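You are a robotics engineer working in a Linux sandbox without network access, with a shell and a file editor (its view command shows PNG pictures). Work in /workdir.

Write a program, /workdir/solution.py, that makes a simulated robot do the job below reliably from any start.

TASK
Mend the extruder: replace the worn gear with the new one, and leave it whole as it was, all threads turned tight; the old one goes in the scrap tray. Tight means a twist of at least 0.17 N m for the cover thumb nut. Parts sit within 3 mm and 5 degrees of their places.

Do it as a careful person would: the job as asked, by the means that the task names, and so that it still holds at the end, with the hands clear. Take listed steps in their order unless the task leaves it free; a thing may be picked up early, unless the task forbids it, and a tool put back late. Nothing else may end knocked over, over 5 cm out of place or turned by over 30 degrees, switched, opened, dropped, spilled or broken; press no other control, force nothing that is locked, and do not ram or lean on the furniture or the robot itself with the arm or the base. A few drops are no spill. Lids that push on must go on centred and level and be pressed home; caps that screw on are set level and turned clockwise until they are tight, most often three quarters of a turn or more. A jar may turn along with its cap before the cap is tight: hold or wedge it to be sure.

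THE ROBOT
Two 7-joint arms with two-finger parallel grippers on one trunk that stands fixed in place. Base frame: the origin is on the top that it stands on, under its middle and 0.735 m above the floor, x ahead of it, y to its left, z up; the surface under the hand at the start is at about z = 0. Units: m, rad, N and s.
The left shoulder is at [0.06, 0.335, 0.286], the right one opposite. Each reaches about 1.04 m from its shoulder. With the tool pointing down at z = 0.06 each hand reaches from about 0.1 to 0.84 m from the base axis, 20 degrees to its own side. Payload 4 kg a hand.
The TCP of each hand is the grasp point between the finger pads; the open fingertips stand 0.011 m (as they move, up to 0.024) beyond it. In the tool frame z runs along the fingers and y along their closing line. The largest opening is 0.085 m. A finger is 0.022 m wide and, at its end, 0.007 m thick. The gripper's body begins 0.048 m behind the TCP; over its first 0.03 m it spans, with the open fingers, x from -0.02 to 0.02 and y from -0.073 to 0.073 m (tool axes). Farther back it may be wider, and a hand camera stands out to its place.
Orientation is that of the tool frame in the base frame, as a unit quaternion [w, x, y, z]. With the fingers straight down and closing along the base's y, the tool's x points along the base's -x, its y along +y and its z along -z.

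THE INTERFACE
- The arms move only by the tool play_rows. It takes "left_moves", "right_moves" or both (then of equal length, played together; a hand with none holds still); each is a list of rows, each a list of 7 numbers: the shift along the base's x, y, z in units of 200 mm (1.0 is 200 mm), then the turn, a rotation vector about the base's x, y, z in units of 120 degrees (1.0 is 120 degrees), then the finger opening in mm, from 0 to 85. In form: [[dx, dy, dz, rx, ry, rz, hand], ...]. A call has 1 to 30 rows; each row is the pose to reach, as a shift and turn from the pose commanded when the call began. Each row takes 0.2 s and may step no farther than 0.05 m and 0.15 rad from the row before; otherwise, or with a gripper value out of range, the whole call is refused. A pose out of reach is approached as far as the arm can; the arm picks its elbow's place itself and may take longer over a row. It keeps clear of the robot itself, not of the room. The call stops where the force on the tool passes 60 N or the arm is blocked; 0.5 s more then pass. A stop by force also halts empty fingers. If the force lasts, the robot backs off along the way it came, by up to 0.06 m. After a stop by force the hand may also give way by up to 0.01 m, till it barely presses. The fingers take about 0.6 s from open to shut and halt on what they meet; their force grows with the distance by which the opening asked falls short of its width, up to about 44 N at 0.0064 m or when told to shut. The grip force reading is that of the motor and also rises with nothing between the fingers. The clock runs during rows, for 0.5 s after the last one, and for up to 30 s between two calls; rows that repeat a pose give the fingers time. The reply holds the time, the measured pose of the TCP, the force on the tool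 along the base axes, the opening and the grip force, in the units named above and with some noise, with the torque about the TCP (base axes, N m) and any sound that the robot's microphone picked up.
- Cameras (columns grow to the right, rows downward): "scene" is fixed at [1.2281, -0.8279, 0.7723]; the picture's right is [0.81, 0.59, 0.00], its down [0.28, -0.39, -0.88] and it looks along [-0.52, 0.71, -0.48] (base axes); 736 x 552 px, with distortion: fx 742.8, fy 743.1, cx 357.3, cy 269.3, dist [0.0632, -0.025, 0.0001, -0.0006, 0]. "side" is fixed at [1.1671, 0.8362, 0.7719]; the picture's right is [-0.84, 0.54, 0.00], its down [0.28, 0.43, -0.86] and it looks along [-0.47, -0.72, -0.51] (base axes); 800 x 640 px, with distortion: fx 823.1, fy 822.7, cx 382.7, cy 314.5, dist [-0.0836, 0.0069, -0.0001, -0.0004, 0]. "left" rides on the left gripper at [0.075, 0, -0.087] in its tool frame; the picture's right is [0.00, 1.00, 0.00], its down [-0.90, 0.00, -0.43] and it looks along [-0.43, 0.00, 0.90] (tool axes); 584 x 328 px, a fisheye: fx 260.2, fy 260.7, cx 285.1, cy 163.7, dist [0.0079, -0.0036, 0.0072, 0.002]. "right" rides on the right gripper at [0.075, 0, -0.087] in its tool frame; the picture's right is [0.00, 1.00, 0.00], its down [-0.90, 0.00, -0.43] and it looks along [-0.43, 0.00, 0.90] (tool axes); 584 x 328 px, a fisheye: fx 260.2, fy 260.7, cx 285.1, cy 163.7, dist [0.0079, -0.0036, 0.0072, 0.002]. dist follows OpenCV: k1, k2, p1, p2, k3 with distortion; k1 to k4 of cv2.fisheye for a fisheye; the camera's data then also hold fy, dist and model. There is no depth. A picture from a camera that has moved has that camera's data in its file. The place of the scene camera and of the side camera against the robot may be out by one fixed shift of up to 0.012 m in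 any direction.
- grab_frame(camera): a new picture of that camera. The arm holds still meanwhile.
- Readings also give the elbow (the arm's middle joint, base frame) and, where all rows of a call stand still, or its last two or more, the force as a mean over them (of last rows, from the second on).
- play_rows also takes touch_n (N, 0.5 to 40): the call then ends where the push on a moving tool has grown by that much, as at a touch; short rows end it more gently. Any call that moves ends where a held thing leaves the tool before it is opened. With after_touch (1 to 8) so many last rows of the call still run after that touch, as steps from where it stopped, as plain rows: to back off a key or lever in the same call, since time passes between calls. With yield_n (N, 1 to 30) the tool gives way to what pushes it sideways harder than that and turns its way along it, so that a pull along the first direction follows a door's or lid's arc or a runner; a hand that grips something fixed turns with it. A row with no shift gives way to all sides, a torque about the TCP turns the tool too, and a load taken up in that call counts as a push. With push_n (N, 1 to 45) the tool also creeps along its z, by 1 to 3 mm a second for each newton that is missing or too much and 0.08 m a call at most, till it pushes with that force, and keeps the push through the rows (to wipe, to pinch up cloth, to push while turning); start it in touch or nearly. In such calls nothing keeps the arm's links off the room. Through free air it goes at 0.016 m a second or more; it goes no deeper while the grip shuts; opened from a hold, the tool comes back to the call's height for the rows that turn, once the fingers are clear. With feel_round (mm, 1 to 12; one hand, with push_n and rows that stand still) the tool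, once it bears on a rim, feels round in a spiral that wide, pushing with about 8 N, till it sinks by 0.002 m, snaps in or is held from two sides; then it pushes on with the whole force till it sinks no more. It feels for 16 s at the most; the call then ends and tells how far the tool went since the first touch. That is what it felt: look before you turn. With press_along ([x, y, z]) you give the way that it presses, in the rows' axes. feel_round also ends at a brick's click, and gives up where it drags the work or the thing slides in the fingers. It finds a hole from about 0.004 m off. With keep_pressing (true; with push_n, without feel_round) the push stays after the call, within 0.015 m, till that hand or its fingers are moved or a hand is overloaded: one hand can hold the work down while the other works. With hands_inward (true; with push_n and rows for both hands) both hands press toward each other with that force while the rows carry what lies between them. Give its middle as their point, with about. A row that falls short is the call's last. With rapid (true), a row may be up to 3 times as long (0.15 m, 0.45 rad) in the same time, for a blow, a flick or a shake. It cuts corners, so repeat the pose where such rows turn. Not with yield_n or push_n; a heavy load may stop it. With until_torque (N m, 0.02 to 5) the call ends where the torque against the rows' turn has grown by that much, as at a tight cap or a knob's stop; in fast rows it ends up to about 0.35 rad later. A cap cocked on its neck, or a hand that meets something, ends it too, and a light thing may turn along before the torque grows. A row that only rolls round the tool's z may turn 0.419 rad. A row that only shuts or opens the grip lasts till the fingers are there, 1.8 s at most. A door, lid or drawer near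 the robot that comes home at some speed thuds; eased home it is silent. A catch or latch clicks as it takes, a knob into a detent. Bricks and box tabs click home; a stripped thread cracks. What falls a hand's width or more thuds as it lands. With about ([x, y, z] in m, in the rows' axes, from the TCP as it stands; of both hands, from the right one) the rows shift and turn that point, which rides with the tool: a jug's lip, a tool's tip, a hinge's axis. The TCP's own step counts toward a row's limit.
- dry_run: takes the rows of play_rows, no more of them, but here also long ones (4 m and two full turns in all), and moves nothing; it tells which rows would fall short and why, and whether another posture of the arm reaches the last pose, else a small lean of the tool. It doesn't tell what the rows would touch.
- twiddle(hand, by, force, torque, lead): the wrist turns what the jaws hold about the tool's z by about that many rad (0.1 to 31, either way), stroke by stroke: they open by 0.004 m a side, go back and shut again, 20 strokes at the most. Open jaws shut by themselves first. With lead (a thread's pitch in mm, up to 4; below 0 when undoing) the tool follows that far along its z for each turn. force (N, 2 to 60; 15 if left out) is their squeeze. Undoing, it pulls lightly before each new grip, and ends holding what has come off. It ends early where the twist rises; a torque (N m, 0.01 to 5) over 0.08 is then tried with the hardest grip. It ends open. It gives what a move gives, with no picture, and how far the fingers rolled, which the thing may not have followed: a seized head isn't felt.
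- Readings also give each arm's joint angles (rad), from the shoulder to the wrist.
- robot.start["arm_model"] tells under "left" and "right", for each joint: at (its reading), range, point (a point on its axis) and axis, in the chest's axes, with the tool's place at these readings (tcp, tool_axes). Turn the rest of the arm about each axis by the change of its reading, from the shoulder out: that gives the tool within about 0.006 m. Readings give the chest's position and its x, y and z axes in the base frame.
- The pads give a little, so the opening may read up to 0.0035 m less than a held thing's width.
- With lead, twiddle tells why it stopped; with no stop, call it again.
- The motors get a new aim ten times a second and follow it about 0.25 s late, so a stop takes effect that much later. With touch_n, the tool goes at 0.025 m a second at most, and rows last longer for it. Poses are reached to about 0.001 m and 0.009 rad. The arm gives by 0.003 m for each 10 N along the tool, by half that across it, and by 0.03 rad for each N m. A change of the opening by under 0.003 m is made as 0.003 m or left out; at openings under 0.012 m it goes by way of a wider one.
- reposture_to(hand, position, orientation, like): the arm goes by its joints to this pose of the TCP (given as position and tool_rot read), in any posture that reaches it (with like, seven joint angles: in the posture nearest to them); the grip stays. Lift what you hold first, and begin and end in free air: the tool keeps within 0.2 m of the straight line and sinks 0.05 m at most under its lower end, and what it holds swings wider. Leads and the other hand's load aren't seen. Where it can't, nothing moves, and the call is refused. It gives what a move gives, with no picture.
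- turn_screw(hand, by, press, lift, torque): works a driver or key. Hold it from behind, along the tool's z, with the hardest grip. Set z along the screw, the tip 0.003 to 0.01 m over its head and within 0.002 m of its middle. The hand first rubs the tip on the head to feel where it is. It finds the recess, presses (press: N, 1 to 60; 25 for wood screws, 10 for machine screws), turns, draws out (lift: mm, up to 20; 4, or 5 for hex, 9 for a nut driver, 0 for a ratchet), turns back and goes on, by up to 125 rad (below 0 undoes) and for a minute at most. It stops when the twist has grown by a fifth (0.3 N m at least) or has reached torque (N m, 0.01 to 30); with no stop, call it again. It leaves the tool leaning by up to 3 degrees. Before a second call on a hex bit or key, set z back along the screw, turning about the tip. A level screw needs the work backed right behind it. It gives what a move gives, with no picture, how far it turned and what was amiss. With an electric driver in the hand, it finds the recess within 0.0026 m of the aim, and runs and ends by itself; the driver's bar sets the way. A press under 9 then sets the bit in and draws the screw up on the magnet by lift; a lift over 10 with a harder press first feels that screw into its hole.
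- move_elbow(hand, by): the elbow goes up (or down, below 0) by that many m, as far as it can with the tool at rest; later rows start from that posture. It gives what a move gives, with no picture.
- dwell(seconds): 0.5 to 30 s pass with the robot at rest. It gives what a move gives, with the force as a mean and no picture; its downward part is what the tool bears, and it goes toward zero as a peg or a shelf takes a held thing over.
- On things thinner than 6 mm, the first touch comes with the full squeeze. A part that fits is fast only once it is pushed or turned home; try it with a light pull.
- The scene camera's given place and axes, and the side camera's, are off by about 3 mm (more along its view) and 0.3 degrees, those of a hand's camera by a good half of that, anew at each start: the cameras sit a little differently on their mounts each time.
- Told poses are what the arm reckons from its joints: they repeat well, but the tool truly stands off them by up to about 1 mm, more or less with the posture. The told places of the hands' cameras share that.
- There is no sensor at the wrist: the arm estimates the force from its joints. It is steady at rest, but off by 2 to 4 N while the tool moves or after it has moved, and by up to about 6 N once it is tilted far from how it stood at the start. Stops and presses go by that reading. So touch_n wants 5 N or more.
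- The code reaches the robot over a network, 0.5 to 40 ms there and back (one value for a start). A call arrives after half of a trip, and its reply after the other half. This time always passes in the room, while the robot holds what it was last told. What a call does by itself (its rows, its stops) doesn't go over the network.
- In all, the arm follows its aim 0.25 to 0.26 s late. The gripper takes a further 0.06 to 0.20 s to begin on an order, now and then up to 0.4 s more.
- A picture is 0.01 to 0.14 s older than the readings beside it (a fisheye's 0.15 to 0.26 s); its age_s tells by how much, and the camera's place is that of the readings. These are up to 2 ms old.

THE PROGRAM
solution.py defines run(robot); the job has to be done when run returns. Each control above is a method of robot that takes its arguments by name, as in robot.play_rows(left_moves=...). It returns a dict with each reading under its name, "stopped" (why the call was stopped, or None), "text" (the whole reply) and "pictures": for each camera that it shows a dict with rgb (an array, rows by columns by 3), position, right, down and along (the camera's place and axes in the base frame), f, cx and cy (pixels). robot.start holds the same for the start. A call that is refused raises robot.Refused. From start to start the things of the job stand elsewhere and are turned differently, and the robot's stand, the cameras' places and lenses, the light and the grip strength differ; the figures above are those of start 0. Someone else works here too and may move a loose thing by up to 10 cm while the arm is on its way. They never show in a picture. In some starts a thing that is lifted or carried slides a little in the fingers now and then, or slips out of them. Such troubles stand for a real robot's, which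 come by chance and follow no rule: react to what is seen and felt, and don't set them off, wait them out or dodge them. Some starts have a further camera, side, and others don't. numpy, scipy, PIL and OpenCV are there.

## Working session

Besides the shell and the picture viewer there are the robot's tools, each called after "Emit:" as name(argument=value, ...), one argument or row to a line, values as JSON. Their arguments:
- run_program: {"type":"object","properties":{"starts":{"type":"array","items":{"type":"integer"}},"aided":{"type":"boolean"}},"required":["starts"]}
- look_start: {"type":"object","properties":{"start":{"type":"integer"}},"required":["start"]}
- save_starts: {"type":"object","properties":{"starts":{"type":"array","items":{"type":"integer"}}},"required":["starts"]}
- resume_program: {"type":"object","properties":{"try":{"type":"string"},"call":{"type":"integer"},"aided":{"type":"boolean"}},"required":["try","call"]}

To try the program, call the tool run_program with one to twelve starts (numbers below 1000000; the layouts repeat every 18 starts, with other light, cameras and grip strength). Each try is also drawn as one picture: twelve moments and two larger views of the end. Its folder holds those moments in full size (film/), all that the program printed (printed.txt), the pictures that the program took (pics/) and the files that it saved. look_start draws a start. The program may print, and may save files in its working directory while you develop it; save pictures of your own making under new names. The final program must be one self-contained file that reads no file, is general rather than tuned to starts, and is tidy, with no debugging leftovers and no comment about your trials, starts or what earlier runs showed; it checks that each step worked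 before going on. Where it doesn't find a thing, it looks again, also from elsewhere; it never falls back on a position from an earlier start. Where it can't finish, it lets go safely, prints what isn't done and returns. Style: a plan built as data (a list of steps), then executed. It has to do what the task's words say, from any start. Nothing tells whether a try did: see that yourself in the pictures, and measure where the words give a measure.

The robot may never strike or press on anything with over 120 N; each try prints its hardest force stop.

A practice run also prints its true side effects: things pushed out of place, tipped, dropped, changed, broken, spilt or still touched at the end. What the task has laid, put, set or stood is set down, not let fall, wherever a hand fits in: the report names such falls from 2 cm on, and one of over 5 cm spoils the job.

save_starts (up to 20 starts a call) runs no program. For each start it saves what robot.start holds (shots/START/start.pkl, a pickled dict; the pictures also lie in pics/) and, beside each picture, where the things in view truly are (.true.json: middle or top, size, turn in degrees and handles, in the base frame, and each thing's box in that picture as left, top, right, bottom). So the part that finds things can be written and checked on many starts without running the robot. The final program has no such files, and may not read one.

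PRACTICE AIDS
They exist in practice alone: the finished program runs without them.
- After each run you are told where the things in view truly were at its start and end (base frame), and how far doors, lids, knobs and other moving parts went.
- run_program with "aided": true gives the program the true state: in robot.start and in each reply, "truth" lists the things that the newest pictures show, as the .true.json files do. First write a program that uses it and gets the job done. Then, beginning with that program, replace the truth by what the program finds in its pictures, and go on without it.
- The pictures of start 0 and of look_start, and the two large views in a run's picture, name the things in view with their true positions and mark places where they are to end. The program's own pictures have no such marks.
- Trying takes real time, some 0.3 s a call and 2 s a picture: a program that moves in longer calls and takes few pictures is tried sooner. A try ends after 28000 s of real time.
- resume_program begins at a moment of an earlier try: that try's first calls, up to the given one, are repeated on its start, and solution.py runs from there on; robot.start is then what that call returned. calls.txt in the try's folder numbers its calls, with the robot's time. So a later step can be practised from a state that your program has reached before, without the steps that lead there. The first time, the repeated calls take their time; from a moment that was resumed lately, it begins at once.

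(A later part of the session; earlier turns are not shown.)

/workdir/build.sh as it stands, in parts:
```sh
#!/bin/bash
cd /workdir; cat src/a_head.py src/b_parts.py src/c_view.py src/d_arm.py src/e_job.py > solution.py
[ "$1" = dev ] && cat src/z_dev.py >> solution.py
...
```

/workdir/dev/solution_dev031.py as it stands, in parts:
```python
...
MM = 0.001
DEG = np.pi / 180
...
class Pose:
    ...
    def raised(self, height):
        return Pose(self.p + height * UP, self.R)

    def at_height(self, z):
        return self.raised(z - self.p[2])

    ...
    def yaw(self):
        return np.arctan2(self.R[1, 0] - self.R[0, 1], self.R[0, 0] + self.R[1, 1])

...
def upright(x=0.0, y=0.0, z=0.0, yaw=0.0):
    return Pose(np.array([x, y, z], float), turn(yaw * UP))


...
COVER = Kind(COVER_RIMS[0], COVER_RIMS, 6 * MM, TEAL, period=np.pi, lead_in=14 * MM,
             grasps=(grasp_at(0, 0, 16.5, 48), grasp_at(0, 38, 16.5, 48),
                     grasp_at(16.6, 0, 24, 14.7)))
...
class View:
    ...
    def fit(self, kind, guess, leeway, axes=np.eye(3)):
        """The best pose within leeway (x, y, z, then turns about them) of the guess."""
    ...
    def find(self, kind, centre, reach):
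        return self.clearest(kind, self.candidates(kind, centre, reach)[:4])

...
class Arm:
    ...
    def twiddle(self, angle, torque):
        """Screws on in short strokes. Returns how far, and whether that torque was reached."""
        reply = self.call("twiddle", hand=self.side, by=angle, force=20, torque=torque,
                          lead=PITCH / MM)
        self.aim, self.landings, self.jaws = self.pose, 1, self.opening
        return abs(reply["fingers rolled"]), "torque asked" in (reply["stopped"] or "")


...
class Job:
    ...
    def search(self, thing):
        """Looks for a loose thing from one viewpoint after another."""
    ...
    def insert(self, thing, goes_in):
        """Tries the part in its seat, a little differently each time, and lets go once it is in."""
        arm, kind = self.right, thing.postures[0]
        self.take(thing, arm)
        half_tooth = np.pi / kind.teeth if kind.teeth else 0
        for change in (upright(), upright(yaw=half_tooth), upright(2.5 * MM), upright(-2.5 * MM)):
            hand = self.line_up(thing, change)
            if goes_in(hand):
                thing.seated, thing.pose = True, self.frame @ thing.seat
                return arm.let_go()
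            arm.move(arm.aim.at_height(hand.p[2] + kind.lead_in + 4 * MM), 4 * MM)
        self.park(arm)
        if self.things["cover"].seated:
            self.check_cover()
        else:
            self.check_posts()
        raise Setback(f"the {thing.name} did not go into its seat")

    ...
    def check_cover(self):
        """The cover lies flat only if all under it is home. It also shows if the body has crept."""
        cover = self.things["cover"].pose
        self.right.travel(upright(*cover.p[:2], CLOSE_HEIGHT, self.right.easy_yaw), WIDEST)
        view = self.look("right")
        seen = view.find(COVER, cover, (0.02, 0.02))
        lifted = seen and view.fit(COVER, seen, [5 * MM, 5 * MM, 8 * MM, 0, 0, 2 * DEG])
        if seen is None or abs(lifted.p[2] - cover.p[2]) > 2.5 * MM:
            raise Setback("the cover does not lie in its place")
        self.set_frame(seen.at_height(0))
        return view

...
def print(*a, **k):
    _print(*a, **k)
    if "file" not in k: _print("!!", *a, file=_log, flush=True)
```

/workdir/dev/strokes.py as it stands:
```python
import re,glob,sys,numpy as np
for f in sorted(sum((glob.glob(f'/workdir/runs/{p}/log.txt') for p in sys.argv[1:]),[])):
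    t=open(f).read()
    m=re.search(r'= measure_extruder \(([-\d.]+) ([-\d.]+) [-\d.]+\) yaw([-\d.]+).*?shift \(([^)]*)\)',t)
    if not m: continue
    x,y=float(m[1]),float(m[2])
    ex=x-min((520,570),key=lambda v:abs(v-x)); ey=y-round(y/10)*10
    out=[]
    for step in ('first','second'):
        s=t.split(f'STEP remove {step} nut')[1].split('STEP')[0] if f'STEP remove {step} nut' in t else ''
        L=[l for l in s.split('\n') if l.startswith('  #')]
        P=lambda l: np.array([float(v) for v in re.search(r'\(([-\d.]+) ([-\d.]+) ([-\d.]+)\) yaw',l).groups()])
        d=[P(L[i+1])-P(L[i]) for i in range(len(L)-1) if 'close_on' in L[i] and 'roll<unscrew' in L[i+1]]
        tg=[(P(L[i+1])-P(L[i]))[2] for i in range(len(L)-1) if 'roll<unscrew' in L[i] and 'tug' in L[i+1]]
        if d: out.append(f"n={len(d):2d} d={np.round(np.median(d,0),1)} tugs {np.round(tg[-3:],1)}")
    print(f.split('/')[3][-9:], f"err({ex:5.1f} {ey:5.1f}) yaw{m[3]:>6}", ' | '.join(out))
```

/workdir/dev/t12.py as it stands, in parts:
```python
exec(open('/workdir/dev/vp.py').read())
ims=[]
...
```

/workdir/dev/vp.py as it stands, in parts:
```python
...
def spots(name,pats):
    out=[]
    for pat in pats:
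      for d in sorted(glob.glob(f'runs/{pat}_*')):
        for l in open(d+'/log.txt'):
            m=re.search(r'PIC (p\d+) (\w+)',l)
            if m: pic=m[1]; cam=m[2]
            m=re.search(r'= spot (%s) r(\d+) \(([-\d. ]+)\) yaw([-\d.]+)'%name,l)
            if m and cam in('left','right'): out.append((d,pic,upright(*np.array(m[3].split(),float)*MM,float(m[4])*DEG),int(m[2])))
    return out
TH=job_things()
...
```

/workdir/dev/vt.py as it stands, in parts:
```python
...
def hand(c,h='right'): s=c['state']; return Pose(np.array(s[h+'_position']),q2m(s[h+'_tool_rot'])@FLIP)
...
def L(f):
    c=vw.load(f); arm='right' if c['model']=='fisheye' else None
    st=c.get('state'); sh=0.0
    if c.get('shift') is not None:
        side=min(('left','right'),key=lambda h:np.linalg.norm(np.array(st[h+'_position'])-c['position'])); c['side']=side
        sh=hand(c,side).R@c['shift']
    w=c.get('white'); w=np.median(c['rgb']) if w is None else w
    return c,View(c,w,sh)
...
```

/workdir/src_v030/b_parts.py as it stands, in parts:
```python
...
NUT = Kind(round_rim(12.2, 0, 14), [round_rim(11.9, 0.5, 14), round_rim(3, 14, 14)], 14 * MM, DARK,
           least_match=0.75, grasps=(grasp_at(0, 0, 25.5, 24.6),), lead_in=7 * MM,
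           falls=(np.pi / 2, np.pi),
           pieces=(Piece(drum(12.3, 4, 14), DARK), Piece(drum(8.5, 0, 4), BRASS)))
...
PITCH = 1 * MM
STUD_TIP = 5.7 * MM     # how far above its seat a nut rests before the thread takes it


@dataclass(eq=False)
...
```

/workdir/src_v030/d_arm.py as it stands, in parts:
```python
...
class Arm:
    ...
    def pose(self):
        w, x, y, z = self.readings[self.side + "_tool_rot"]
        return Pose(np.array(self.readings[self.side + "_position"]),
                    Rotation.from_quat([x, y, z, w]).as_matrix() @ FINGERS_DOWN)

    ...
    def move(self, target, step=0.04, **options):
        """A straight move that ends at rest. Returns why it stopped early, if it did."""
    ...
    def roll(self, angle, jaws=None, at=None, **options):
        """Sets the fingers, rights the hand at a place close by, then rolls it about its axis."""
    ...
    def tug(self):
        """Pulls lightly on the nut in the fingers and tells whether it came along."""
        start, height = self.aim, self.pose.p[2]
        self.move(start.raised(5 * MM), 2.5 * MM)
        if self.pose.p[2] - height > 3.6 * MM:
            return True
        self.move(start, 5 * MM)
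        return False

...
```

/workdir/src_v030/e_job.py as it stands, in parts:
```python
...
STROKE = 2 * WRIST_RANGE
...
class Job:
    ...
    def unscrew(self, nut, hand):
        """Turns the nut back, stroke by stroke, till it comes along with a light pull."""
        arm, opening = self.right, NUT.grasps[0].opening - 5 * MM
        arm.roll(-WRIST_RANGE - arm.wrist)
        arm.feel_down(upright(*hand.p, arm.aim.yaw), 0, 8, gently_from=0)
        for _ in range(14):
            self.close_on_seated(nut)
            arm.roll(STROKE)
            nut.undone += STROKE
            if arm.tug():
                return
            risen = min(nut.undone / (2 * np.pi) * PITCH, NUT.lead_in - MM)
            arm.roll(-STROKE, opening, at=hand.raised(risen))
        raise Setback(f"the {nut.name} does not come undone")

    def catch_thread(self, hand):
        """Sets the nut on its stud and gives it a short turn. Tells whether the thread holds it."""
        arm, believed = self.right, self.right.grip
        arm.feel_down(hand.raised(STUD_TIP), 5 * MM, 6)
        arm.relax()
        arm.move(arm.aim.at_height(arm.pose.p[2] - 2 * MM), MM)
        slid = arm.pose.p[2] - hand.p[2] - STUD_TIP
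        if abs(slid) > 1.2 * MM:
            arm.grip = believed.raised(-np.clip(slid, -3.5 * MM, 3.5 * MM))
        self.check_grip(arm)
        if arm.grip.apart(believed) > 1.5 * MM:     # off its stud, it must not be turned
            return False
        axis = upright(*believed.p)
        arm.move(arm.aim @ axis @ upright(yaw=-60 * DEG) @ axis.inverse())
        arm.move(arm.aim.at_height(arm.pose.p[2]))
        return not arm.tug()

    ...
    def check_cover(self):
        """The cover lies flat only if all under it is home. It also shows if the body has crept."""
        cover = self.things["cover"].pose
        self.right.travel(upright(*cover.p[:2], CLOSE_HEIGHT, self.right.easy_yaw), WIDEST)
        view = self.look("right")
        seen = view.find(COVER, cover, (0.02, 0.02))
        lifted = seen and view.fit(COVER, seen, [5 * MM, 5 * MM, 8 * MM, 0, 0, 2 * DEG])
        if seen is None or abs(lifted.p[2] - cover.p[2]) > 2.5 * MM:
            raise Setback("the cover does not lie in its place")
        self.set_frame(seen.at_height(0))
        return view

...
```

```bash
cd /workdir; cat dev/vt.py | head -20; cat > dev/coverz.py <<'EOF'
exec(open('/workdir/dev/vp.py').read())
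import sys
for d in sorted(sum((glob.glob(f'runs/{p}') for p in sys.argv[1:]),[])):
    out=[]; frame=None
    for l in open(d+'/log.txt'):
        m=re.search(r'PIC (p\d+) (\w+)',l)
        if m: pic=m[1]
        m=re.search(r'= (measure_extruder|check_cover) \(([-\d. ]+)\) yaw([-\d.]+)',l)
        bad='does not lie' in l
        if (m and m[1]=='check_cover') or bad:
            v=L(f'{d}/{pic}.pkl'); cover=frame@TH['cover'].seat
            seen=v.find(COVER,cover,(.02,.02)); lifted=seen and v.fit(COVER,seen,[5*MM,5*MM,8*MM,0,0,2*DEG])
            out.append(f"{(lifted.p[2]-cover.p[2])/MM:5.1f}{'!' if bad else ''}" if seen else 'None')
        if m: frame=upright(*np.array(m[2].split(),float)*MM,float(m[3])*DEG)
    print(d[5:],*out,flush=True)
EOF
python3 dev/coverz.py '031_*' '021_*'
```

```text
import sys,glob,json,pickle,time; sys.path.insert(0,'/workdir/dev')
import vw
for f in ('a_head','b_parts','c_view'): exec(open(f'/workdir/src/{f}.py').read())
np.set_printoptions(precision=2,suppress=True,linewidth=220)
def q2m(q): return Rotation.from_quat([q[1], q[2], q[3], q[0]]).as_matrix()
FLIP=np.diag([-1.,1,-1])
def hand(c,h='right'): s=c['state']; return Pose(np.array(s[h+'_position']),q2m(s[h+'_tool_rot'])@FLIP)
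def whitefor(c,p):
    G=np.stack(np.meshgrid(np.linspace(-.14,.14,15),np.linspace(-.29,.29,30),[0]),-1).reshape(-1,3)+[p[0],p[1],.011]
    return View(c).grey_of(G)
def fp(P): 
    v=np.degrees(Rotation.from_matrix(P.R@turn(-P.yaw*UP)).as_rotvec()); return '(%.2f %.2f %.2f | tx%.1f ty%.1f yaw%.1f)'%(*P.p*1000,v[0],v[1],np.degrees(P.yaw))
def draw(v,kind,pose,S=4,half=60):
    u,w=v.pixels(pose.place(np.array([0,0,kind.height/2]))); x0=int(np.clip(u-half,0,v.rgb.shape[1]-2*half)); y0=int(np.clip(w-half,0,v.rgb.shape[0]-2*half))
    im=vw.gam(cv2.resize(v.data['rgb'][y0:y0+2*half,x0:x0+2*half],None,fx=S,fy=S,interpolation=cv2.INTER_CUBIC)).copy()
    a,b=v.edge_pairs(kind,pose)
    P=np.where((np.linalg.norm(a-b,axis=1)<.0026)[:,None],(a+b)/2,a)
    for u,w in zip(*v.pixels(pose.place(P))): cv2.circle(im,(int((u-x0+.5)*S),int((w-y0+.5)*S)),1,(255,0,255),-1)
    return im
def L(f):Traceback (most recent call last):
  File "/workdir/dev/coverz.py", line 12, in <module>
    seen=v.find(COVER,cover,(.02,.02)); lifted=seen and v.fit(COVER,seen,[5*MM,5*MM,8*MM,0,0,2*DEG])
         ^^^^^^
AttributeError: 'tuple' object has no attribute 'find'
```

```bash
cd /workdir; sed -n 20,30p dev/vt.py; sed -i "s/v=L(f'{d}\/{pic}.pkl');/v=[x for x in L(f'{d}\/{pic}.pkl') if isinstance(x,View)][0];/" dev/coverz.py; python3 dev/coverz.py '031_*' '021_*'
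```

```text
def L(f):
    c=vw.load(f); arm='right' if c['model']=='fisheye' else None
    st=c.get('state'); sh=0.0
    if c.get('shift') is not None:
        side=min(('left','right'),key=lambda h:np.linalg.norm(np.array(st[h+'_position'])-c['position'])); c['side']=side
        sh=hand(c,side).R@c['shift']
    w=c.get('white'); w=np.median(c['rgb']) if w is None else w
    return c,View(c,w,sh)
def truth(c,name): return [t for t in c['state'].get('truth',[]) if name in t['name']]
def tpose(t,off=(0,0)):
    P=upright(*t['centre'][:2],t['foot_top_z'][0],np.radians(t['yaw']-90)); return P@upright(-off[0],-off[1])
021_start1001   0.8   0.3   0.4   0.5   0.1
021_start1002   0.2   0.6   0.4   0.3   0.7
021_start1003   0.1  -0.2   0.2  -0.0  -0.3
021_start1004   0.3   0.2   0.3  -0.3   0.2
021_start1005   0.0  -0.2   0.2   0.4  -0.1
021_start1006   0.1   0.4   0.3   0.4   0.8
021_start367   0.2   0.1   0.2  -0.5  -0.0
021_start368  -0.2  -0.2  -0.3  -0.7  -0.4
021_start369   0.0  -0.3   0.2  -0.4   0.3
021_start370  -0.1   0.0  -0.3   0.2  -0.0
021_start371  -0.2   0.1   0.2   0.0   0.4
021_start373  -0.7   0.3   0.0   0.5   0.4
031_start2016  -0.3  -0.7   0.3   0.1  -0.1
031_start2017   0.2   0.6   0.6   0.6   0.4
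031_start2018  -0.1   0.0   0.5   0.1  -0.1
031_start2019   0.0   0.4   0.0   0.0   0.0
031_start2020  -0.3   0.1   0.4   0.2  -0.2
031_start2021  -0.2  -0.1  -0.1  -0.5  -0.4
031_start2022  -0.0  -0.4   0.0   0.1  -0.1
031_start2023   0.0   0.0  -0.4  -0.2  -0.3
031_start2024  -0.2   0.1   0.1   0.1   0.2
031_start2025  -0.4   0.0  -0.3   0.1  -0.4
031_start2026   0.4   0.4   0.6   0.7   0.5
031_start2027   2.8!   2.4   0.5   0.5   0.5
```

```bash
cd /workdir; python3 - <<'EOF'
import re
def sub(f,a,b):
    t=open(f).read(); assert t.count(a)==1,(f,a,t.count(a)); open(f,'w').write(t.replace(a,b))
sub('src/d_arm.py','''        start, height = self.aim, self.pose.p[2]
        self.move(start.raised(5 * MM), 2.5 * MM)
        if self.pose.p[2] - height > 3.6 * MM:
''','''        start = self.aim.at_height(self.pose.p[2])
        self.move(start.raised(5 * MM), 2.5 * MM)
        if self.pose.p[2] - start.p[2] > 3 * MM:
''')
sub('src/e_job.py','''            nut.undone += STROKE
            if arm.tug():
                return
            risen = min(nut.undone / (2 * np.pi) * PITCH, NUT.lead_in - MM)
            arm.roll(-STROKE, opening, at=hand.raised(risen))
''','''            nut.undone = min(nut.undone + STROKE, WHOLE_THREAD)
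            if arm.tug():
                return
            arm.roll(-STROKE, opening, at=hand.raised(nut.undone / (2 * np.pi) * PITCH))
''')
sub('src/e_job.py','''        arm.move(arm.aim.at_height(arm.pose.p[2]))
        return not arm.tug()''','''        return not arm.tug()''')
sub('src/e_job.py','cover.p[2]) > 2.5 * MM','cover.p[2]) > 3.5 * MM')
sub('src/b_parts.py','''before the thread takes it
''','''before the thread takes it
WHOLE_THREAD = 6.5 * 2 * np.pi      # the turn within which a tight nut comes off
''')
EOF
cat > dev/tugs.py <<'EOF'
import re,glob,sys,numpy as np
T,F=[],[]
for f in sorted(sum((glob.glob(f'/workdir/runs/{p}/log.txt') for p in sys.argv[1:]),[])):
    L=open(f).read().split('\n')
    P=lambda l: float(re.search(r'\(([-\d.]+) ([-\d.]+) ([-\d.]+)\) yaw',l)[3])
    for i in range(len(L)-3):
        if ('catch_thread' in L[i] or 'roll<unscrew' in L[i]) and 'move<tug' in L[i+1]:
            (T if 'catch' in L[i] else F).append(round(P(L[i+1])-P(L[i]),1))
print('catch',np.sort(T)); print('unscrew',np.unique(F,return_counts=True))
EOF
python3 dev/tugs.py '031_*' '021_*' '020_*' '018_*'; ./build.sh dev
```

```text
catch [-0.2 -0.1  0.   0.   0.   0.   0.   0.   0.   0.   0.   0.   0.   0.
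  0.   0.   0.   0.   0.   0.   0.   0.1  0.1  0.1  0.1  0.1  0.1  0.1
  0.1  0.1  0.2  0.2  0.2  0.2  0.2  0.2  0.2  0.2  0.2  0.2  0.2  0.2
  0.3  0.3  0.3  0.3  0.4  0.4  0.4  0.4  0.4  0.5  0.5  0.5  0.5  0.5
  0.5  0.5  0.5  0.6  0.6  0.6  0.6  0.6  0.6  0.6  0.6  0.6  0.6  0.6
  0.6  0.6  0.6  0.7  0.7  0.7  0.7  0.7  0.8  0.8  0.8  0.9  0.9  0.9
  0.9  0.9  0.9  0.9  0.9  1.   1.   1.2  4.1  4.3  4.5  4.6]
unscrew (array([-0.2, -0.1,  0. ,  0.1,  0.2,  0.3,  0.4,  0.5,  0.6,  0.7,  0.8,
        0.9,  1. ,  1.1,  1.3,  1.4,  1.6,  1.7,  1.8,  1.9,  2. ,  2.1,
        2.2,  2.3,  2.9,  3.5,  3.6,  3.7,  3.8,  3.9,  4. ,  4.1,  4.2,
        4.3,  4.4,  4.5,  4.6,  4.7,  4.8,  4.9,  5. ,  5.1,  5.2,  5.3,
        5.5,  6.3]), array([  2,   8, 235, 139,  81,  60,  46,  36,  15,  18,  12,   8,   3,
         3,   2,   4,   1,   2,   4,   3,   2,   3,   3,   1,   2,   1,
         1,   3,   6,   3,   4,   6,   7,  11,   9,   7,  11,   6,   7,
         4,   1,   2,   1,   1,   2,   1]))
1534 solution.py
```

Emit:
run_program(
  starts=[2027],
)

```text
start 2027: the program ran to its end; ended at 3100 s after 1823 calls; force stops 0; side effects: none; picture: runs/033_start2027/film.png
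truly, at the start (base frame, m): new gear middle [0.47, -0.12, 0.024], turned 94.0 degrees; idler arm middle [0.58, -0.049, 0.086], turned 90.0 degrees; shaft bearing middle [0.57, -0.07, 0.099], turned 90.0 degrees; gear cover middle [0.57, -0.07, 0.098], turned 90.0 degrees; cover thumb nut middle [0.57, -0.122, 0.108], turned 90.0 degrees; cover thumb nut middle [0.57, -0.018, 0.108], turned 90.0 degrees; worn gear middle [0.57, -0.07, 0.082], turned 90.0 degrees; extruder scrap top [0.542, 0.114, 0.015], turned -118.0 degrees; scrap tray middle [0.542, 0.114, 0.023], turned -118.0 degrees; leaflet middle [0.266, -0.084, 0.133], turned 90.0 degrees; extruder body middle [0.57, -0.07, 0.059], turned 90.0 degrees; extruder service board middle [0.57, -0.07, 0.011], turned 90.0 degrees
truly, at the end (base frame, m): new gear middle [0.557, -0.056, 0.082], turned 99.0 degrees; idler arm middle [0.563, -0.034, 0.086], turned 99.0 degrees; shaft bearing middle [0.556, -0.056, 0.099], turned 98.0 degrees; gear cover middle [0.556, -0.057, 0.098], turned 99.0 degrees; cover thumb nut middle [0.564, -0.108, 0.108], turned -30.0 degrees; cover thumb nut middle [0.548, -0.005, 0.11], turned -106.0 degrees; worn gear middle [0.542, 0.115, 0.028], turned 117.0 degrees; extruder scrap top [0.543, 0.115, 0.015], turned -118.0 degrees; leaflet middle [0.266, -0.084, 0.133], turned 90.0 degrees; scrap tray middle [0.543, 0.115, 0.023], turned -118.0 degrees
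tighten second nut: the second nut is not in its seat
tighten second nut: the second nut is nowhere to be seen
tighten second nut: the second nut is nowhere to be seen
tighten second nut: the second nut is nowhere to be seen
tighten second nut: the second nut is nowhere to be seen
tighten second nut: the second nut is nowhere to be seen
tighten second nut: the second nut is nowhere to be seen
Not done: tighten second nut, inspect
```

```bash
cd /workdir; grep -n "STEP\|!!\|= check\|= screw_down\|= missing" runs/033_start2027/log.txt | cut -c1-150 | head -50
```

```text
1:STEP spread arms call 0
6:STEP find extruder call 4
21:STEP search new gear call 17
27:STEP search tray call 21
30:STEP remove first nut call 22
150:STEP check cover call 124
155:    = check_cover (566.8 -75.4 0.0) yaw0.4 tilt0.0
156:STEP remove second nut call 128
237:STEP check cover call 196
242:    = check_cover (564.7 -75.6 0.0) yaw2.3 tilt0.0
243:STEP remove cover call 200
261:STEP remove bearing call 213
282:STEP remove idler call 229
303:STEP scrap worn gear call 245
333:STEP install new gear call 268
363:    = missing_from_seat new gear False
364:STEP install idler call 289
390:    = missing_from_seat idler False
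391:STEP install bearing call 308
420:    = missing_from_seat bearing False
421:STEP install cover call 328
448:    = check_cover (565.0 -75.9 0.0) yaw2.4 tilt0.0
449:STEP start thread first nut call 348
528:STEP tighten first nut call 406
575:    = screw_down undone 4.4
577:STEP check cover call 452
581:    = check_cover (565.7 -76.9 0.0) yaw2.2 tilt0.0
582:STEP start thread second nut call 455
615:STEP tighten second nut call 479
655:!! tighten second nut: the second nut is not in its seat
920:!! tighten second nut: the second nut is nowhere to be seen
1237:!! tighten second nut: the second nut is nowhere to be seen
1565:!! tighten second nut: the second nut is nowhere to be seen
1829:!! tighten second nut: the second nut is nowhere to be seen
2118:!! tighten second nut: the second nut is nowhere to be seen
2433:!! tighten second nut: the second nut is nowhere to be seen
2434:STEP recover call 1821
2435:STEP withdraw call 1821
2438:!! Not done: tighten second nut, inspect
```

```bash
cd /workdir; dev/lg 033_start2027 462 520 150 | grep -v PIC
```

```text
  #462 r set_jaws<close_on  (489.6 27.0 36.3) yaw-89.8 F(-1 1 1) Tz-0.13 o=24.0/40 w=0.42 ez=0.52 
  #463 r take_loose  (490.0 27.5 35.6) yaw-89.8 F(-6 -3 20) Tz-0.13 o=24.0/40 w=0.42 ez=0.52 
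  #464 r glide  (489.3 27.1 66.5) yaw-89.4 F(-1 0 -1) Tz-0.22 o=24.0/40 w=0.45 ez=0.54 
    = grip_seen second nut depth0 (1.2 -0.5 -24.6) yaw90.3
  #466 r glide  (489.5 27.0 168.5) yaw-89.4 F(0 1 -1) Tz-0.23 o=24.0/40 w=0.52 ez=0.58 
  #467 r roll<travel  (488.9 27.4 167.8) yaw-171.4 F(-1 -2 -1) Tz-0.04 o=24.0/40 w=-0.31 ez=0.60 
  #468 r glide  (564.9 -25.6 167.9) yaw180.0 F(-2 2 -1) Tz-0.23 o=24.0/40 w=-0.31 ez=0.58 
    = grip_seen second nut depth0 (0.9 0.4 -24.6) yaw90.3
  #470 r glide  (564.5 -25.0 136.5) yaw180.0 F(-2 0 -0) Tz-0.19 o=24.0/40 w=-0.30 ez=0.57 
  #472 r feel_down {6} (562.2 -24.0 129.8) yaw-179.9 F(2 -2 0) Tz0.01 o=24.0/40 w=-0.30 ez=0.57 ['row 7: TOUCH']
    = feel_down short -1.5
  #473 r relax  (562.0 -24.0 129.8) yaw180.0 F(7 -2 -1) Tz0.02 o=24.0/40 w=-0.30 ez=0.57 
  #474 r catch_thread  (561.9 -24.0 129.8) yaw180.0 F(6 -2 2) Tz0.02 o=24.0/40 w=-0.31 ez=0.57 
    = grip_seen second nut depth0 (-0.5 -0.0 -23.1) yaw90.3
  #476 r catch_thread  (562.0 -22.6 129.5) yaw120.1 F(5 3 3) Tz-0.11 o=24.0/39 w=-1.23 ez=0.55 
  #477 r tug  (558.5 -22.8 129.7) yaw120.3 tilt0.5 F(2 4 -6) Tz-0.11 o=24.0/40 w=-1.23 ez=0.55 
  #478 r tug  (558.5 -22.7 129.5) yaw120.3 tilt0.5 F(-2 4 -1) Tz-0.07 o=24.0/40 w=-1.22 ez=0.55 
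    = tug False
  #479 r set_jaws<let_go  (559.0 -24.2 129.7) yaw120.3 tilt0.5 F(-1 3 -0) Tz-0.13 o=38.7/0 w=-1.22 ez=0.55 
STEP tighten second nut call 479
  #480 r feel_down {8} (562.0 -24.6 127.1) yaw120.3 tilt0.5 F(-0 -0 1) Tz-0.11 o=38.7/0 w=-1.22 ez=0.55 
    = feel_down short -0.4
  #481 r roll<screw_down  (561.1 -24.4 127.1) yaw120.2 F(-2 2 -1) Tz-0.13 o=33.7/0 w=-1.22 ez=0.55 
  #482 r roll  (561.1 -24.4 127.0) yaw120.2 F(-2 2 -1) Tz-0.14 o=33.7/0 w=-1.22 ez=0.55 
  #483 r roll<screw_down  (562.2 -24.6 127.6) yaw-23.7 tilt0.6 F(-0 0 0) Tz-0.23 o=33.7/0 w=1.65 ez=0.50 
  #484 r set_jaws<close_on  (562.0 -22.7 127.4) yaw-23.7 tilt0.7 F(-2 3 2) Tz-0.34 o=24.4/40 w=1.64 ez=0.50 
  #485 r roll<screw_down {'until_torque': 0.25} (559.9 -24.5 126.0) yaw-79.7 F(-1 -0 1) Tz-0.18 o=24.0/40 w=1.03 ez=0.57 ['row 4: the torque grew by t
  #486 r roll<screw_down  (560.0 -24.6 126.0) yaw-79.1 F(-1 0 1) Tz-0.15 o=34.1/0 w=1.04 ez=0.57 
  #487 r roll  (563.8 -25.5 127.1) yaw-79.3 F(-4 0 1) Tz-0.19 o=34.1/0 w=1.04 ez=0.57 
  #488 r roll<screw_down  (564.0 -24.6 127.1) yaw-81.0 F(-1 -0 2) Tz-0.07 o=34.1/0 w=1.02 ez=0.57 
  #489 r screw_down<outer {'hand': 'right', 'by': 3.0, 'force': 20, 'torque': 0.25, 'lead': 1.0} (558.4 -20.8 127.8) yaw107.0 F(-1 -1 0) Tz-0.13 o=35.
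  #490 r roll<screw_down  (558.4 -20.8 127.7) yaw107.0 F(-1 -1 0) Tz-0.13 o=32.8/0 w=-1.62 ez=0.57 
  #491 r roll  (563.3 -25.2 128.0) yaw107.1 F(-3 0 1) Tz-0.17 o=32.8/0 w=-1.62 ez=0.57 
  #492 r roll<screw_down  (563.9 -25.0 127.8) yaw-13.9 F(-2 -2 -1) Tz-0.21 o=32.8/0 w=1.85 ez=0.51 
  #493 r set_jaws<close_on  (563.3 -22.9 127.4) yaw-13.9 F(-1 3 1) Tz-0.11 o=24.4/40 w=1.85 ez=0.51 
  #494 r roll<screw_down {'until_torque': 0.25} (563.9 -19.9 126.6) yaw54.1 tilt0.7 F(1 5 -1) Tz0.04 o=24.4/40 w=-2.14 ez=0.48 
  #495 r roll<screw_down  (564.1 -20.2 126.6) yaw54.0 tilt0.9 F(-1 -0 1) Tz-0.03 o=34.1/0 w=-2.14 ez=0.48 
  #496 r roll  (563.9 -20.1 126.4) yaw54.0 tilt0.8 F(-1 -0 1) Tz-0.02 o=34.1/0 w=-2.14 ez=0.48 
  #497 r roll<screw_down  (563.4 -25.4 127.7) yaw-37.6 F(-2 -1 2) Tz-0.05 o=34.1/0 w=1.42 ez=0.50 
  #498 r set_jaws<close_on  (563.4 -22.0 128.1) yaw-37.6 tilt0.5 F(0 6 1) Tz0.00 o=24.0/40 w=1.42 ez=0.50 
  #499 r roll<screw_down {'until_torque': 0.25} (562.8 -19.9 126.9) yaw30.6 tilt0.6 F(1 8 -4) Tz-0.22 o=23.5/40 w=-2.52 ez=0.46 
  #500 r roll<screw_down  (562.3 -18.2 124.9) yaw30.6 F(-2 1 2) Tz-0.18 o=33.7/0 w=-2.52 ez=0.46 
  #501 r roll  (562.3 -18.1 124.9) yaw30.6 F(-2 1 2) Tz-0.19 o=33.7/0 w=-2.52 ez=0.46 
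  #502 r roll<screw_down  (563.3 -25.3 127.9) yaw-39.3 F(-1 1 1) Tz-0.07 o=33.7/0 w=1.40 ez=0.50 
  #503 r set_jaws<close_on  (564.5 -23.3 127.8) yaw-39.3 tilt0.5 F(1 3 -3) Tz-0.09 o=24.4/39 w=1.40 ez=0.50 
  #504 r roll<screw_down {'until_torque': 0.25} (564.0 -18.4 128.8) yaw28.7 tilt1.0 F(2 9 -2) Tz-0.10 o=24.4/40 w=-2.56 ez=0.47 
  #505 r roll<screw_down  (563.8 -16.2 127.0) yaw28.7 tilt0.7 F(-2 2 1) Tz-0.07 o=34.1/0 w=-2.57 ez=0.47 
  #506 r roll  (563.7 -16.2 126.7) yaw28.7 tilt0.7 F(-2 2 1) Tz-0.08 o=34.1/0 w=-2.57 ez=0.47 
  #507 r roll<screw_down  (563.8 -26.0 127.2) yaw-38.8 F(-3 1 -0) Tz-0.31 o=34.1/1 w=1.35 ez=0.48 
  #508 r set_jaws<close_on  (563.2 -21.7 127.8) yaw-38.8 tilt0.5 F(-1 5 -1) Tz-0.29 o=24.4/40 w=1.35 ez=0.48 
  #509 r roll<screw_down {'until_torque': 0.25} (560.8 -24.2 127.2) yaw-59.8 F(-1 -0 0) Tz-0.11 o=24.4/40 w=1.09 ez=0.52 ['row 3: the torque grew by t
  #510 r roll<screw_down  (560.8 -24.3 127.2) yaw-60.0 F(-2 -0 -1) Tz-0.11 o=33.7/0 w=1.09 ez=0.52 
  #511 r roll  (563.1 -24.8 127.4) yaw-60.0 F(-3 2 -1) Tz0.01 o=33.7/0 w=1.09 ez=0.52 
  #512 r roll<screw_down  (562.8 -24.9 126.9) yaw-64.9 F(-5 -1 -0) Tz-0.10 o=33.7/0 w=1.01 ez=0.52 
  #513 r screw_down<outer {'hand': 'right', 'by': 3.0, 'force': 20, 'torque': 0.25, 'lead': 1.0} (562.8 -4.0 127.7) yaw123.4 tilt0.5 F(-1 -1 1) Tz-0.1
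  #514 r roll<screw_down  (562.8 -4.0 127.7) yaw123.4 tilt0.5 F(-1 -1 1) Tz-0.15 o=32.3/0 w=-1.51 ez=0.57 
  #515 r roll  (565.6 -21.6 127.6) yaw123.5 tilt0.6 F(5 7 -0) Tz-0.20 o=33.7/4 w=-1.48 ez=0.57 
  #516 r roll<screw_down  (568.0 -25.6 129.6) yaw-4.5 tilt1.0 F(5 2 2) Tz-0.28 o=32.8/1 w=1.90 ez=0.46 
  #517 r set_jaws<close_on  (565.8 -26.9 127.1) yaw-4.2 F(2 -2 1) Tz-0.18 o=0.0/32 w=1.90 ez=0.46 
!! tighten second nut: the second nut is not in its seat
  #518 r set_jaws<recover  (568.7 -30.6 127.7) yaw-4.5 tilt0.7 F(6 -6 1) Tz-0.16 o=29.7/0 w=1.90 ez=0.46 
  #519 r glide  (563.3 -25.2 167.6) yaw-4.1 F(-0 0 -2) Tz-0.16 o=29.9/0 w=1.93 ez=0.48 
  #520 r roll<travel  (563.7 -25.0 168.0) yaw-88.4 F(1 0 -1) Tz-0.09 o=29.9/0 w=0.95 ez=0.58 
```

```bash
cd /workdir; python3 dev/strokes.py '033_*'; dev/lg 033_start2027 84 123 130 | grep -v "r roll  "
```

```text
start2027 err( -1.2  -2.0) yaw   0.2 n=13 d=[ 5.7 -0.7  2.7] tugs [ 1.  -0.1  4.9] | n= 8 d=[2.  0.8 3.2] tugs [1.  0.8 5.2]
  #84 r roll<unscrew  (571.8 -123.0 135.5) yaw14.1 tilt0.7 F(4 0 2) Tz-0.04 o=24.0/40 w=2.33 ez=0.50 
  #85 r tug  (568.1 -124.2 136.0) yaw14.3 F(0 2 -12) Tz-0.14 o=24.0/39 w=2.34 ez=0.50 
  #86 r tug  (568.4 -124.5 135.9) yaw14.4 F(-0 0 -1) Tz-0.08 o=24.0/40 w=2.34 ez=0.50 
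    = tug False
  #87 r roll<unscrew  (568.6 -124.4 136.2) yaw14.4 F(-1 -0 0) Tz-0.08 o=34.1/0 w=2.34 ez=0.50 
  #89 r roll<unscrew  (566.6 -124.1 133.2) yaw81.9 F(-8 -4 2) Tz-0.16 o=34.8/3 w=-1.44 ez=0.51 
  #90 r set_jaws<close_on  (566.5 -124.6 133.4) yaw81.9 F(-8 -2 4) Tz-0.16 o=24.0/40 w=-1.44 ez=0.51 
  #91 r roll<unscrew  (572.2 -127.5 136.3) yaw13.7 tilt1.1 F(3 -6 7) Tz-0.09 o=24.0/40 w=2.33 ez=0.50 
  #92 r tug  (568.6 -127.7 136.4) yaw13.8 tilt0.7 F(1 -5 -5) Tz-0.08 o=24.0/40 w=2.33 ez=0.50 
  #93 r tug  (568.6 -127.9 136.1) yaw13.9 tilt0.5 F(-2 -6 3) Tz-0.05 o=24.0/40 w=2.33 ez=0.50 
    = tug False
  #94 r roll<unscrew  (568.5 -127.9 136.1) yaw13.7 tilt0.5 F(-2 -1 2) Tz-0.07 o=34.1/0 w=2.33 ez=0.50 
  #96 r roll<unscrew  (567.8 -123.5 133.3) yaw81.6 F(-4 -1 1) Tz-0.02 o=34.3/0 w=-1.44 ez=0.51 
  #97 r set_jaws<close_on  (567.0 -123.8 133.1) yaw81.9 F(-6 -0 1) Tz-0.21 o=24.4/40 w=-1.43 ez=0.51 
  #98 r roll<unscrew  (572.4 -123.1 135.9) yaw13.8 tilt0.8 F(8 1 3) Tz-0.18 o=24.0/39 w=2.33 ez=0.50 
  #99 r tug  (570.1 -123.2 136.9) yaw14.1 tilt0.6 F(5 0 -6) Tz-0.18 o=24.0/40 w=2.33 ez=0.50 
  #100 r tug  (570.7 -123.4 136.4) yaw14.1 F(6 0 -0) Tz-0.11 o=24.0/40 w=2.34 ez=0.50 
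    = tug False
  #101 r roll<unscrew  (570.5 -123.2 136.8) yaw14.3 tilt0.5 F(-1 -0 2) Tz-0.04 o=34.1/0 w=2.34 ez=0.50 
  #103 r roll<unscrew  (568.2 -123.3 133.5) yaw82.1 F(-4 -1 2) Tz-0.13 o=34.3/1 w=-1.43 ez=0.51 
  #104 r set_jaws<close_on  (566.8 -123.3 133.1) yaw82.1 F(-8 -1 2) Tz-0.09 o=24.9/40 w=-1.43 ez=0.51 
  #105 r roll<unscrew  (572.1 -126.6 135.6) yaw13.9 tilt0.6 F(2 -6 3) Tz-0.12 o=24.9/40 w=2.34 ez=0.50 
  #106 r tug  (569.7 -127.1 135.5) yaw14.1 F(2 -4 -8) Tz-0.17 o=24.9/40 w=2.34 ez=0.50 
  #107 r tug  (569.7 -127.1 135.5) yaw14.1 F(0 -6 -2) Tz-0.14 o=24.9/40 w=2.34 ez=0.50 
    = tug False
  #108 r roll<unscrew  (569.7 -127.0 135.4) yaw14.1 F(-1 -2 -1) Tz-0.16 o=33.7/0 w=2.34 ez=0.50 
  #110 r roll<unscrew  (568.4 -123.7 133.8) yaw82.0 F(-1 -1 1) Tz-0.10 o=33.7/0 w=-1.42 ez=0.51 
  #111 r set_jaws<close_on  (565.8 -123.2 133.3) yaw82.1 tilt0.5 F(-8 -1 2) Tz-0.21 o=24.9/40 w=-1.42 ez=0.51 
  #112 r roll<unscrew  (573.1 -124.3 135.7) yaw14.1 tilt0.8 F(5 -3 3) Tz-0.10 o=24.4/40 w=2.40 ez=0.52 
  #113 r tug  (568.8 -123.9 140.6) yaw14.3 F(-0 -1 -1) Tz-0.17 o=24.4/40 w=2.40 ez=0.52 
    = tug True
  #114 r take_seated {20} (568.5 -124.0 138.5) yaw14.4 F(-1 -2 2) Tz-0.17 o=24.4/40 w=2.40 ez=0.52 
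  #115 r glide  (568.9 -124.6 168.4) yaw14.3 F(-2 0 0) Tz-0.11 o=24.4/40 w=2.43 ez=0.53 
    = free_place (42.2 -117.8 11.0) yaw0.0
  #116 r roll<travel  (569.2 -123.3 168.2) yaw-81.9 F(-2 1 0) Tz-0.12 o=24.0/40 w=1.39 ez=0.61 
  #117 r glide  (611.1 -189.3 167.8) yaw-89.4 F(-3 0 2) Tz-0.19 o=24.0/40 w=1.40 ez=0.60 
  #118 r glide  (611.5 -190.0 76.2) yaw-89.9 F(-3 -0 1) Tz-0.11 o=24.0/40 w=1.42 ez=0.57 
  #119 PIC p008 right
  #120 r feel_down {6} (611.0 -189.2 46.0) yaw-89.9 F(-1 -2 3) Tz-0.06 o=24.0/40 w=1.42 ez=0.55 
  #121 r feel_down {6} (611.7 -189.0 36.1) yaw-89.9 F(-2 -0 2) Tz-0.15 o=24.0/40 w=1.42 ez=0.55 ['row 9: TOUCH']
    = feel_down short -0.4
  #122 r set_jaws<let_go  (611.7 -189.0 36.0) yaw-89.9 F(-2 0 2) Tz-0.15 o=38.7/0 w=1.42 ez=0.55 
  #123 r glide  (611.0 -189.0 81.3) yaw-89.9 F(-0 2 0) Tz-0.13 o=38.7/0 w=1.40 ez=0.57 
```

```bash
cd /workdir; cat > solution.py <<'EOF'
import numpy as np
from scipy.spatial.transform import Rotation
def run(robot):
    def show(tag):
        r = robot.grab_frame(camera="right")
        p = np.array(r["right_position"]); w,x,y,z = r["right_tool_rot"]
        R = Rotation.from_quat([x,y,z,w]).as_matrix() @ np.diag([-1.,1,-1])
        t = min((t for t in r["truth"] if "thumb" in t["name"]), key=lambda t: np.linalg.norm(np.array(t["centre"])-p))
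        d = (np.array(t["centre"]) - p)*1000
        print(tag, "told", np.round(p*1000,1), "yaw %.0f"%np.degrees(np.arctan2(R[1,0],R[0,0])), "true-told", np.round(d,1), "in hand", np.round(R.T@d,1), "tilt", t["tilt"], "q", np.round(r["right_joint angles"],2), "F", r["right_force"])
    def roll(a):
        n = int(np.ceil(abs(a)/0.4))
        robot.play_rows(right_moves=[[0,0,0,0,0,a*min(i,n)/n/(2*np.pi/3),0] for i in range(1,n+2)])
    show("start")
    for k in range(5):
        roll(-1.02); show("back")
    for k in range(5):
        roll(1.02); show("fwd ")
    roll(-5.1); show("long back")
    roll(5.1); show("long fwd")
    roll(-5.1); show("long back")
    r = robot.twiddle(hand="right", by=-3.0, force=20); print(r["text"][-600:])
EOF
```

```text
(no output)
```

Emit:
resume_program(
  try="033_start2027",
  call=115,
  aided=true,
)

```text
start 2027: the program crashed; ended at 235 s after 1 calls; force stops 0; side effects: extruder nut0 is still touched; picture: runs/034_start2027/film.png
truly, at the start (base frame, m): new gear middle [0.47, -0.12, 0.024], turned 94.0 degrees; idler arm middle [0.58, -0.049, 0.086], turned 90.0 degrees; shaft bearing middle [0.57, -0.07, 0.099], turned 90.0 degrees; gear cover middle [0.57, -0.07, 0.098], turned 90.0 degrees; cover thumb nut middle [0.57, -0.122, 0.108], turned 90.0 degrees; cover thumb nut middle [0.57, -0.018, 0.108], turned 90.0 degrees; worn gear middle [0.57, -0.07, 0.082], turned 90.0 degrees; extruder scrap top [0.542, 0.114, 0.015], turned -118.0 degrees; scrap tray middle [0.542, 0.114, 0.023], turned -118.0 degrees; leaflet middle [0.266, -0.084, 0.133], turned 90.0 degrees; extruder body middle [0.57, -0.07, 0.059], turned 90.0 degrees; extruder service board middle [0.57, -0.07, 0.011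], turned 90.0 degrees
truly, at the end (base frame, m): new gear middle [0.471, -0.119, 0.024], turned 94.0 degrees; idler arm middle [0.578, -0.053, 0.086], turned 90.0 degrees; shaft bearing middle [0.569, -0.073, 0.099], turned 90.0 degrees; gear cover middle [0.568, -0.073, 0.098], turned 90.0 degrees; cover thumb nut middle [0.562, -0.126, 0.147], turned 153.0 degrees; cover thumb nut middle [0.568, -0.021, 0.108], turned 90.0 degrees; worn gear middle [0.569, -0.073, 0.082], turned 90.0 degrees; extruder scrap top [0.542, 0.115, 0.015], turned -118.0 degrees; extruder body middle [0.568, -0.073, 0.059], turned 90.0 degrees; extruder service board middle [0.57, -0.069, 0.011], turned 90.0 degrees; scrap tray middle [0.542, 0.115, 0.023], turned -118.0 degrees; leaflet middle [0.266, -0.084, 0.133], turned 90.0 degrees
Traceback (most recent call last):
  File "solution.py", line 14, in run
    show("start")
    ~~~~^^^^^^^^^
  File "solution.py", line 6, in show
    p = np.array(r["right_position"]); w,x,y,z = r["right_tool_rot"]
                 ~^^^^^^^^^^^^^^^^^^
KeyError: 'right_position'
```

```bash
cd /workdir; cat runs/034_start2027/printed.txt | cut -c1-220; grep -n "take_seated" runs/031_start2026/log.txt | head -2; grep -A2 "take_seated" runs/031_start2026/log.txt | head -3 | cut -c1-150
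```

```text
Traceback (most recent call last):
  File "solution.py", line 14, in run
    show("start")
    ~~~~^^^^^^^^^
  File "solution.py", line 6, in show
    p = np.array(r["right_position"]); w,x,y,z = r["right_tool_rot"]
                 ~^^^^^^^^^^^^^^^^^^
KeyError: 'right_position'
96:  #79 t=153.8 r move<take_seated {'touch_n': 20} (569.7 -172.4 138.4) yaw11.6 tilt0.3 F(-0 1 -2) Tz-0.31 o=24.0/32 w=2.39 ez=0.52 
183:  #151 t=297.7 r move<take_seated {'touch_n': 20} (569.5 -68.4 139.0) yaw-8.4 tilt0.2 F(0 1 -2) Tz-0.24 o=24.8/33 w=1.95 ez=0.51 
  #79 t=153.8 r move<take_seated {'touch_n': 20} (569.7 -172.4 138.4) yaw11.6 tilt0.3 F(-0 1 -2) Tz-0.31 o=24.0/32 w=2.39 ez=0.52 
  #80 t=154.7 r move<glide  (569.6 -172.6 168.1) yaw11.6 tilt0.3 F(0 0 -2) Tz-0.30 o=24.0/33 w=2.42 ez=0.54 
    = free_place (42.2 -117.8 11.0) yaw0.0 tilt0.0
```

```bash
cd /workdir; python3 - <<'EOF'
t=open('solution.py').read()
t=t.replace('''    def show(tag):
        r = robot.grab_frame(camera="right")
''','''    S = dict(robot.start)
    def show(tag):
        S.update(robot.grab_frame(camera="right")); r = S
''').replace("        robot.play_rows(right_moves=[[0,0,0,0,0,a*min(i,n)/n/(2*np.pi/3),0] for i in range(1,n+2)])","        S.update(robot.play_rows(right_moves=[[0,0,0,0,0,a*min(i,n)/n/(2*np.pi/3),0] for i in range(1,n+2)]))").replace('''    r = robot.twiddle(hand="right", by=-3.0, force=20); print(r["text"][-600:])\n''','')
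open('solution.py','w').write(t)
EOF
```

```text
(no output)
```

Emit:
resume_program(
  try="033_start2027",
  call=115,
  aided=true,
)

```text
start 2027: the program ran to its end; ended at 265 s after 27 calls; force stops 0; side effects: extruder nut0 is still touched; picture: runs/035_start2027/film.png
truly, at the start (base frame, m): new gear middle [0.47, -0.12, 0.024], turned 94.0 degrees; idler arm middle [0.58, -0.049, 0.086], turned 90.0 degrees; shaft bearing middle [0.57, -0.07, 0.099], turned 90.0 degrees; gear cover middle [0.57, -0.07, 0.098], turned 90.0 degrees; cover thumb nut middle [0.57, -0.122, 0.108], turned 90.0 degrees; cover thumb nut middle [0.57, -0.018, 0.108], turned 90.0 degrees; worn gear middle [0.57, -0.07, 0.082], turned 90.0 degrees; extruder scrap top [0.542, 0.114, 0.015], turned -118.0 degrees; scrap tray middle [0.542, 0.114, 0.023], turned -118.0 degrees; leaflet middle [0.266, -0.084, 0.133], turned 90.0 degrees; extruder body middle [0.57, -0.07, 0.059], turned 90.0 degrees; extruder service board middle [0.57, -0.07, 0.011], turned 90.0 degrees
truly, at the end (base frame, m): new gear middle [0.471, -0.119, 0.024], turned 94.0 degrees; idler arm middle [0.578, -0.053, 0.086], turned 90.0 degrees; shaft bearing middle [0.569, -0.073, 0.099], turned 90.0 degrees; gear cover middle [0.568, -0.073, 0.098], turned 90.0 degrees; cover thumb nut middle [0.569, -0.128, 0.151], turned -141.0 degrees; cover thumb nut middle [0.568, -0.021, 0.108], turned 90.0 degrees; worn gear middle [0.569, -0.073, 0.082], turned 90.0 degrees; extruder scrap top [0.542, 0.115, 0.015], turned -118.0 degrees; extruder body middle [0.568, -0.073, 0.059], turned 90.0 degrees; extruder service board middle [0.57, -0.069, 0.011], turned 90.0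 degrees; scrap tray middle [0.542, 0.115, 0.023], turned -118.0 degrees; leaflet middle [0.266, -0.084, 0.133], turned 90.0 degrees
start told [ 568.8 -124.5  168.4] yaw 14 true-told [ -6.8  -1.5 -21.4] in hand [ -7.    0.2 -21.4] tilt 0 q [-0.13  0.96 -1.12  1.31  0.84  1.38  2.43] F [-1.9, 0.5, 0.1]
back told [ 569.4 -123.9  168.5] yaw -44 true-told [ -4.4   5.9 -19.5] in hand [ -7.2   1.1 -19.5] tilt 0 q [ 0.17  0.72 -0.4   1.32  0.28  1.15  1.78] F [-2.8, -1.2, 0.0]
back told [ 568.4 -123.6  168.3] yaw -102 true-told [  2.6   7.6 -19.3] in hand [ -8.    0.9 -19.3] tilt 0 q [ 0.6   0.7   0.38  1.34 -0.26  1.15  1.17] F [-0.6, 0.1, -0.2]
back told [ 568.8 -123.8  168.1] yaw -161 true-told [  7.2   4.8 -18.1] in hand [ -8.3  -2.2 -18.1] tilt 1 q [ 0.93  0.9   1.13  1.36 -0.81  1.37  0.53] F [-2.4, -2.7, 1.7]
back told [ 568.6 -124.1  168.3] yaw 141 true-told [  6.4  -1.9 -16.3] in hand [ -6.1  -2.6 -16.3] tilt 1 q [ 0.99  1.04  1.41  1.36 -1.02  1.54 -0.36] F [-1.4, 0.2, 0.0]
back told [ 569.  -123.9  168.5] yaw 82 true-told [  0.   -3.1 -16.5] in hand [ -3.1  -0.5 -16.5] tilt 0 q [ 1.    1.14  1.57  1.36 -1.15  1.66 -1.33] F [-1.7, 0.0, 1.7]
fwd  told [ 568.4 -123.6  168.2] yaw 141 true-told [  6.6  -1.4 -16.2] in hand [ -6.   -3.1 -16.2] tilt 1 q [ 0.85  0.81  0.92  1.36 -0.64  1.28 -0.6 ] F [-1.9, -0.4, 2.4]
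fwd  told [ 569.1 -124.2  167.8] yaw -161 true-told [  7.9   3.2 -16.8] in hand [ -8.5  -0.5 -16.8] tilt 0 q [ 0.46  0.68  0.14  1.34 -0.1   1.13  0.02] F [-1.0, 0.5, 2.5]
fwd  told [ 569.  -124.6  168.5] yaw -103 true-told [  2.    7.6 -18.5] in hand [ -7.9   0.3 -18.5] tilt 0 q [ 0.06  0.77 -0.62  1.31  0.45  1.2   0.64] F [-0.1, 0.2, 2.3]
fwd  told [ 568.7 -123.6  168.2] yaw -44 true-told [ -4.7   4.6 -19.2] in hand [ -6.6   0.1 -19.2] tilt 0 q [-0.16  1.06 -1.32  1.31  1.01  1.49  1.32] F [-1.3, 0.8, -0.1]
fwd  told [ 568.7 -124.6  168.1] yaw 14 true-told [ -6.7  -1.4 -19.1] in hand [ -6.9   0.4 -19.1] tilt 1 q [-0.18  1.16 -1.5   1.31  1.16  1.61  2.27] F [0.5, -1.1, -0.4]
long back told [ 568.7 -124.5  168.2] yaw 82 true-told [  0.3  -3.5 -16.2] in hand [ -3.4  -0.7 -16.2] tilt 1 q [ 0.96  0.95  1.24  1.36 -0.89  1.43 -1.46] F [-1.1, 0.0, 2.5]
long fwd told [ 568.6 -124.2  168.7] yaw 14 true-told [ -6.6  -0.8 -18.7] in hand [ -6.6   0.8 -18.7] tilt 1 q [-0.15  1.   -1.22  1.31  0.92  1.43  2.38] F [-1.7, -1.1, 1.8]
long back told [ 569.1 -123.8  167.9] yaw 82 true-told [ -0.1  -4.2 -16.9] in hand [ -4.2  -0.5 -16.9] tilt 0 q [ 0.97  0.98  1.29  1.36 -0.93  1.47 -1.43] F [0.4, 3.1, 1.2]
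```

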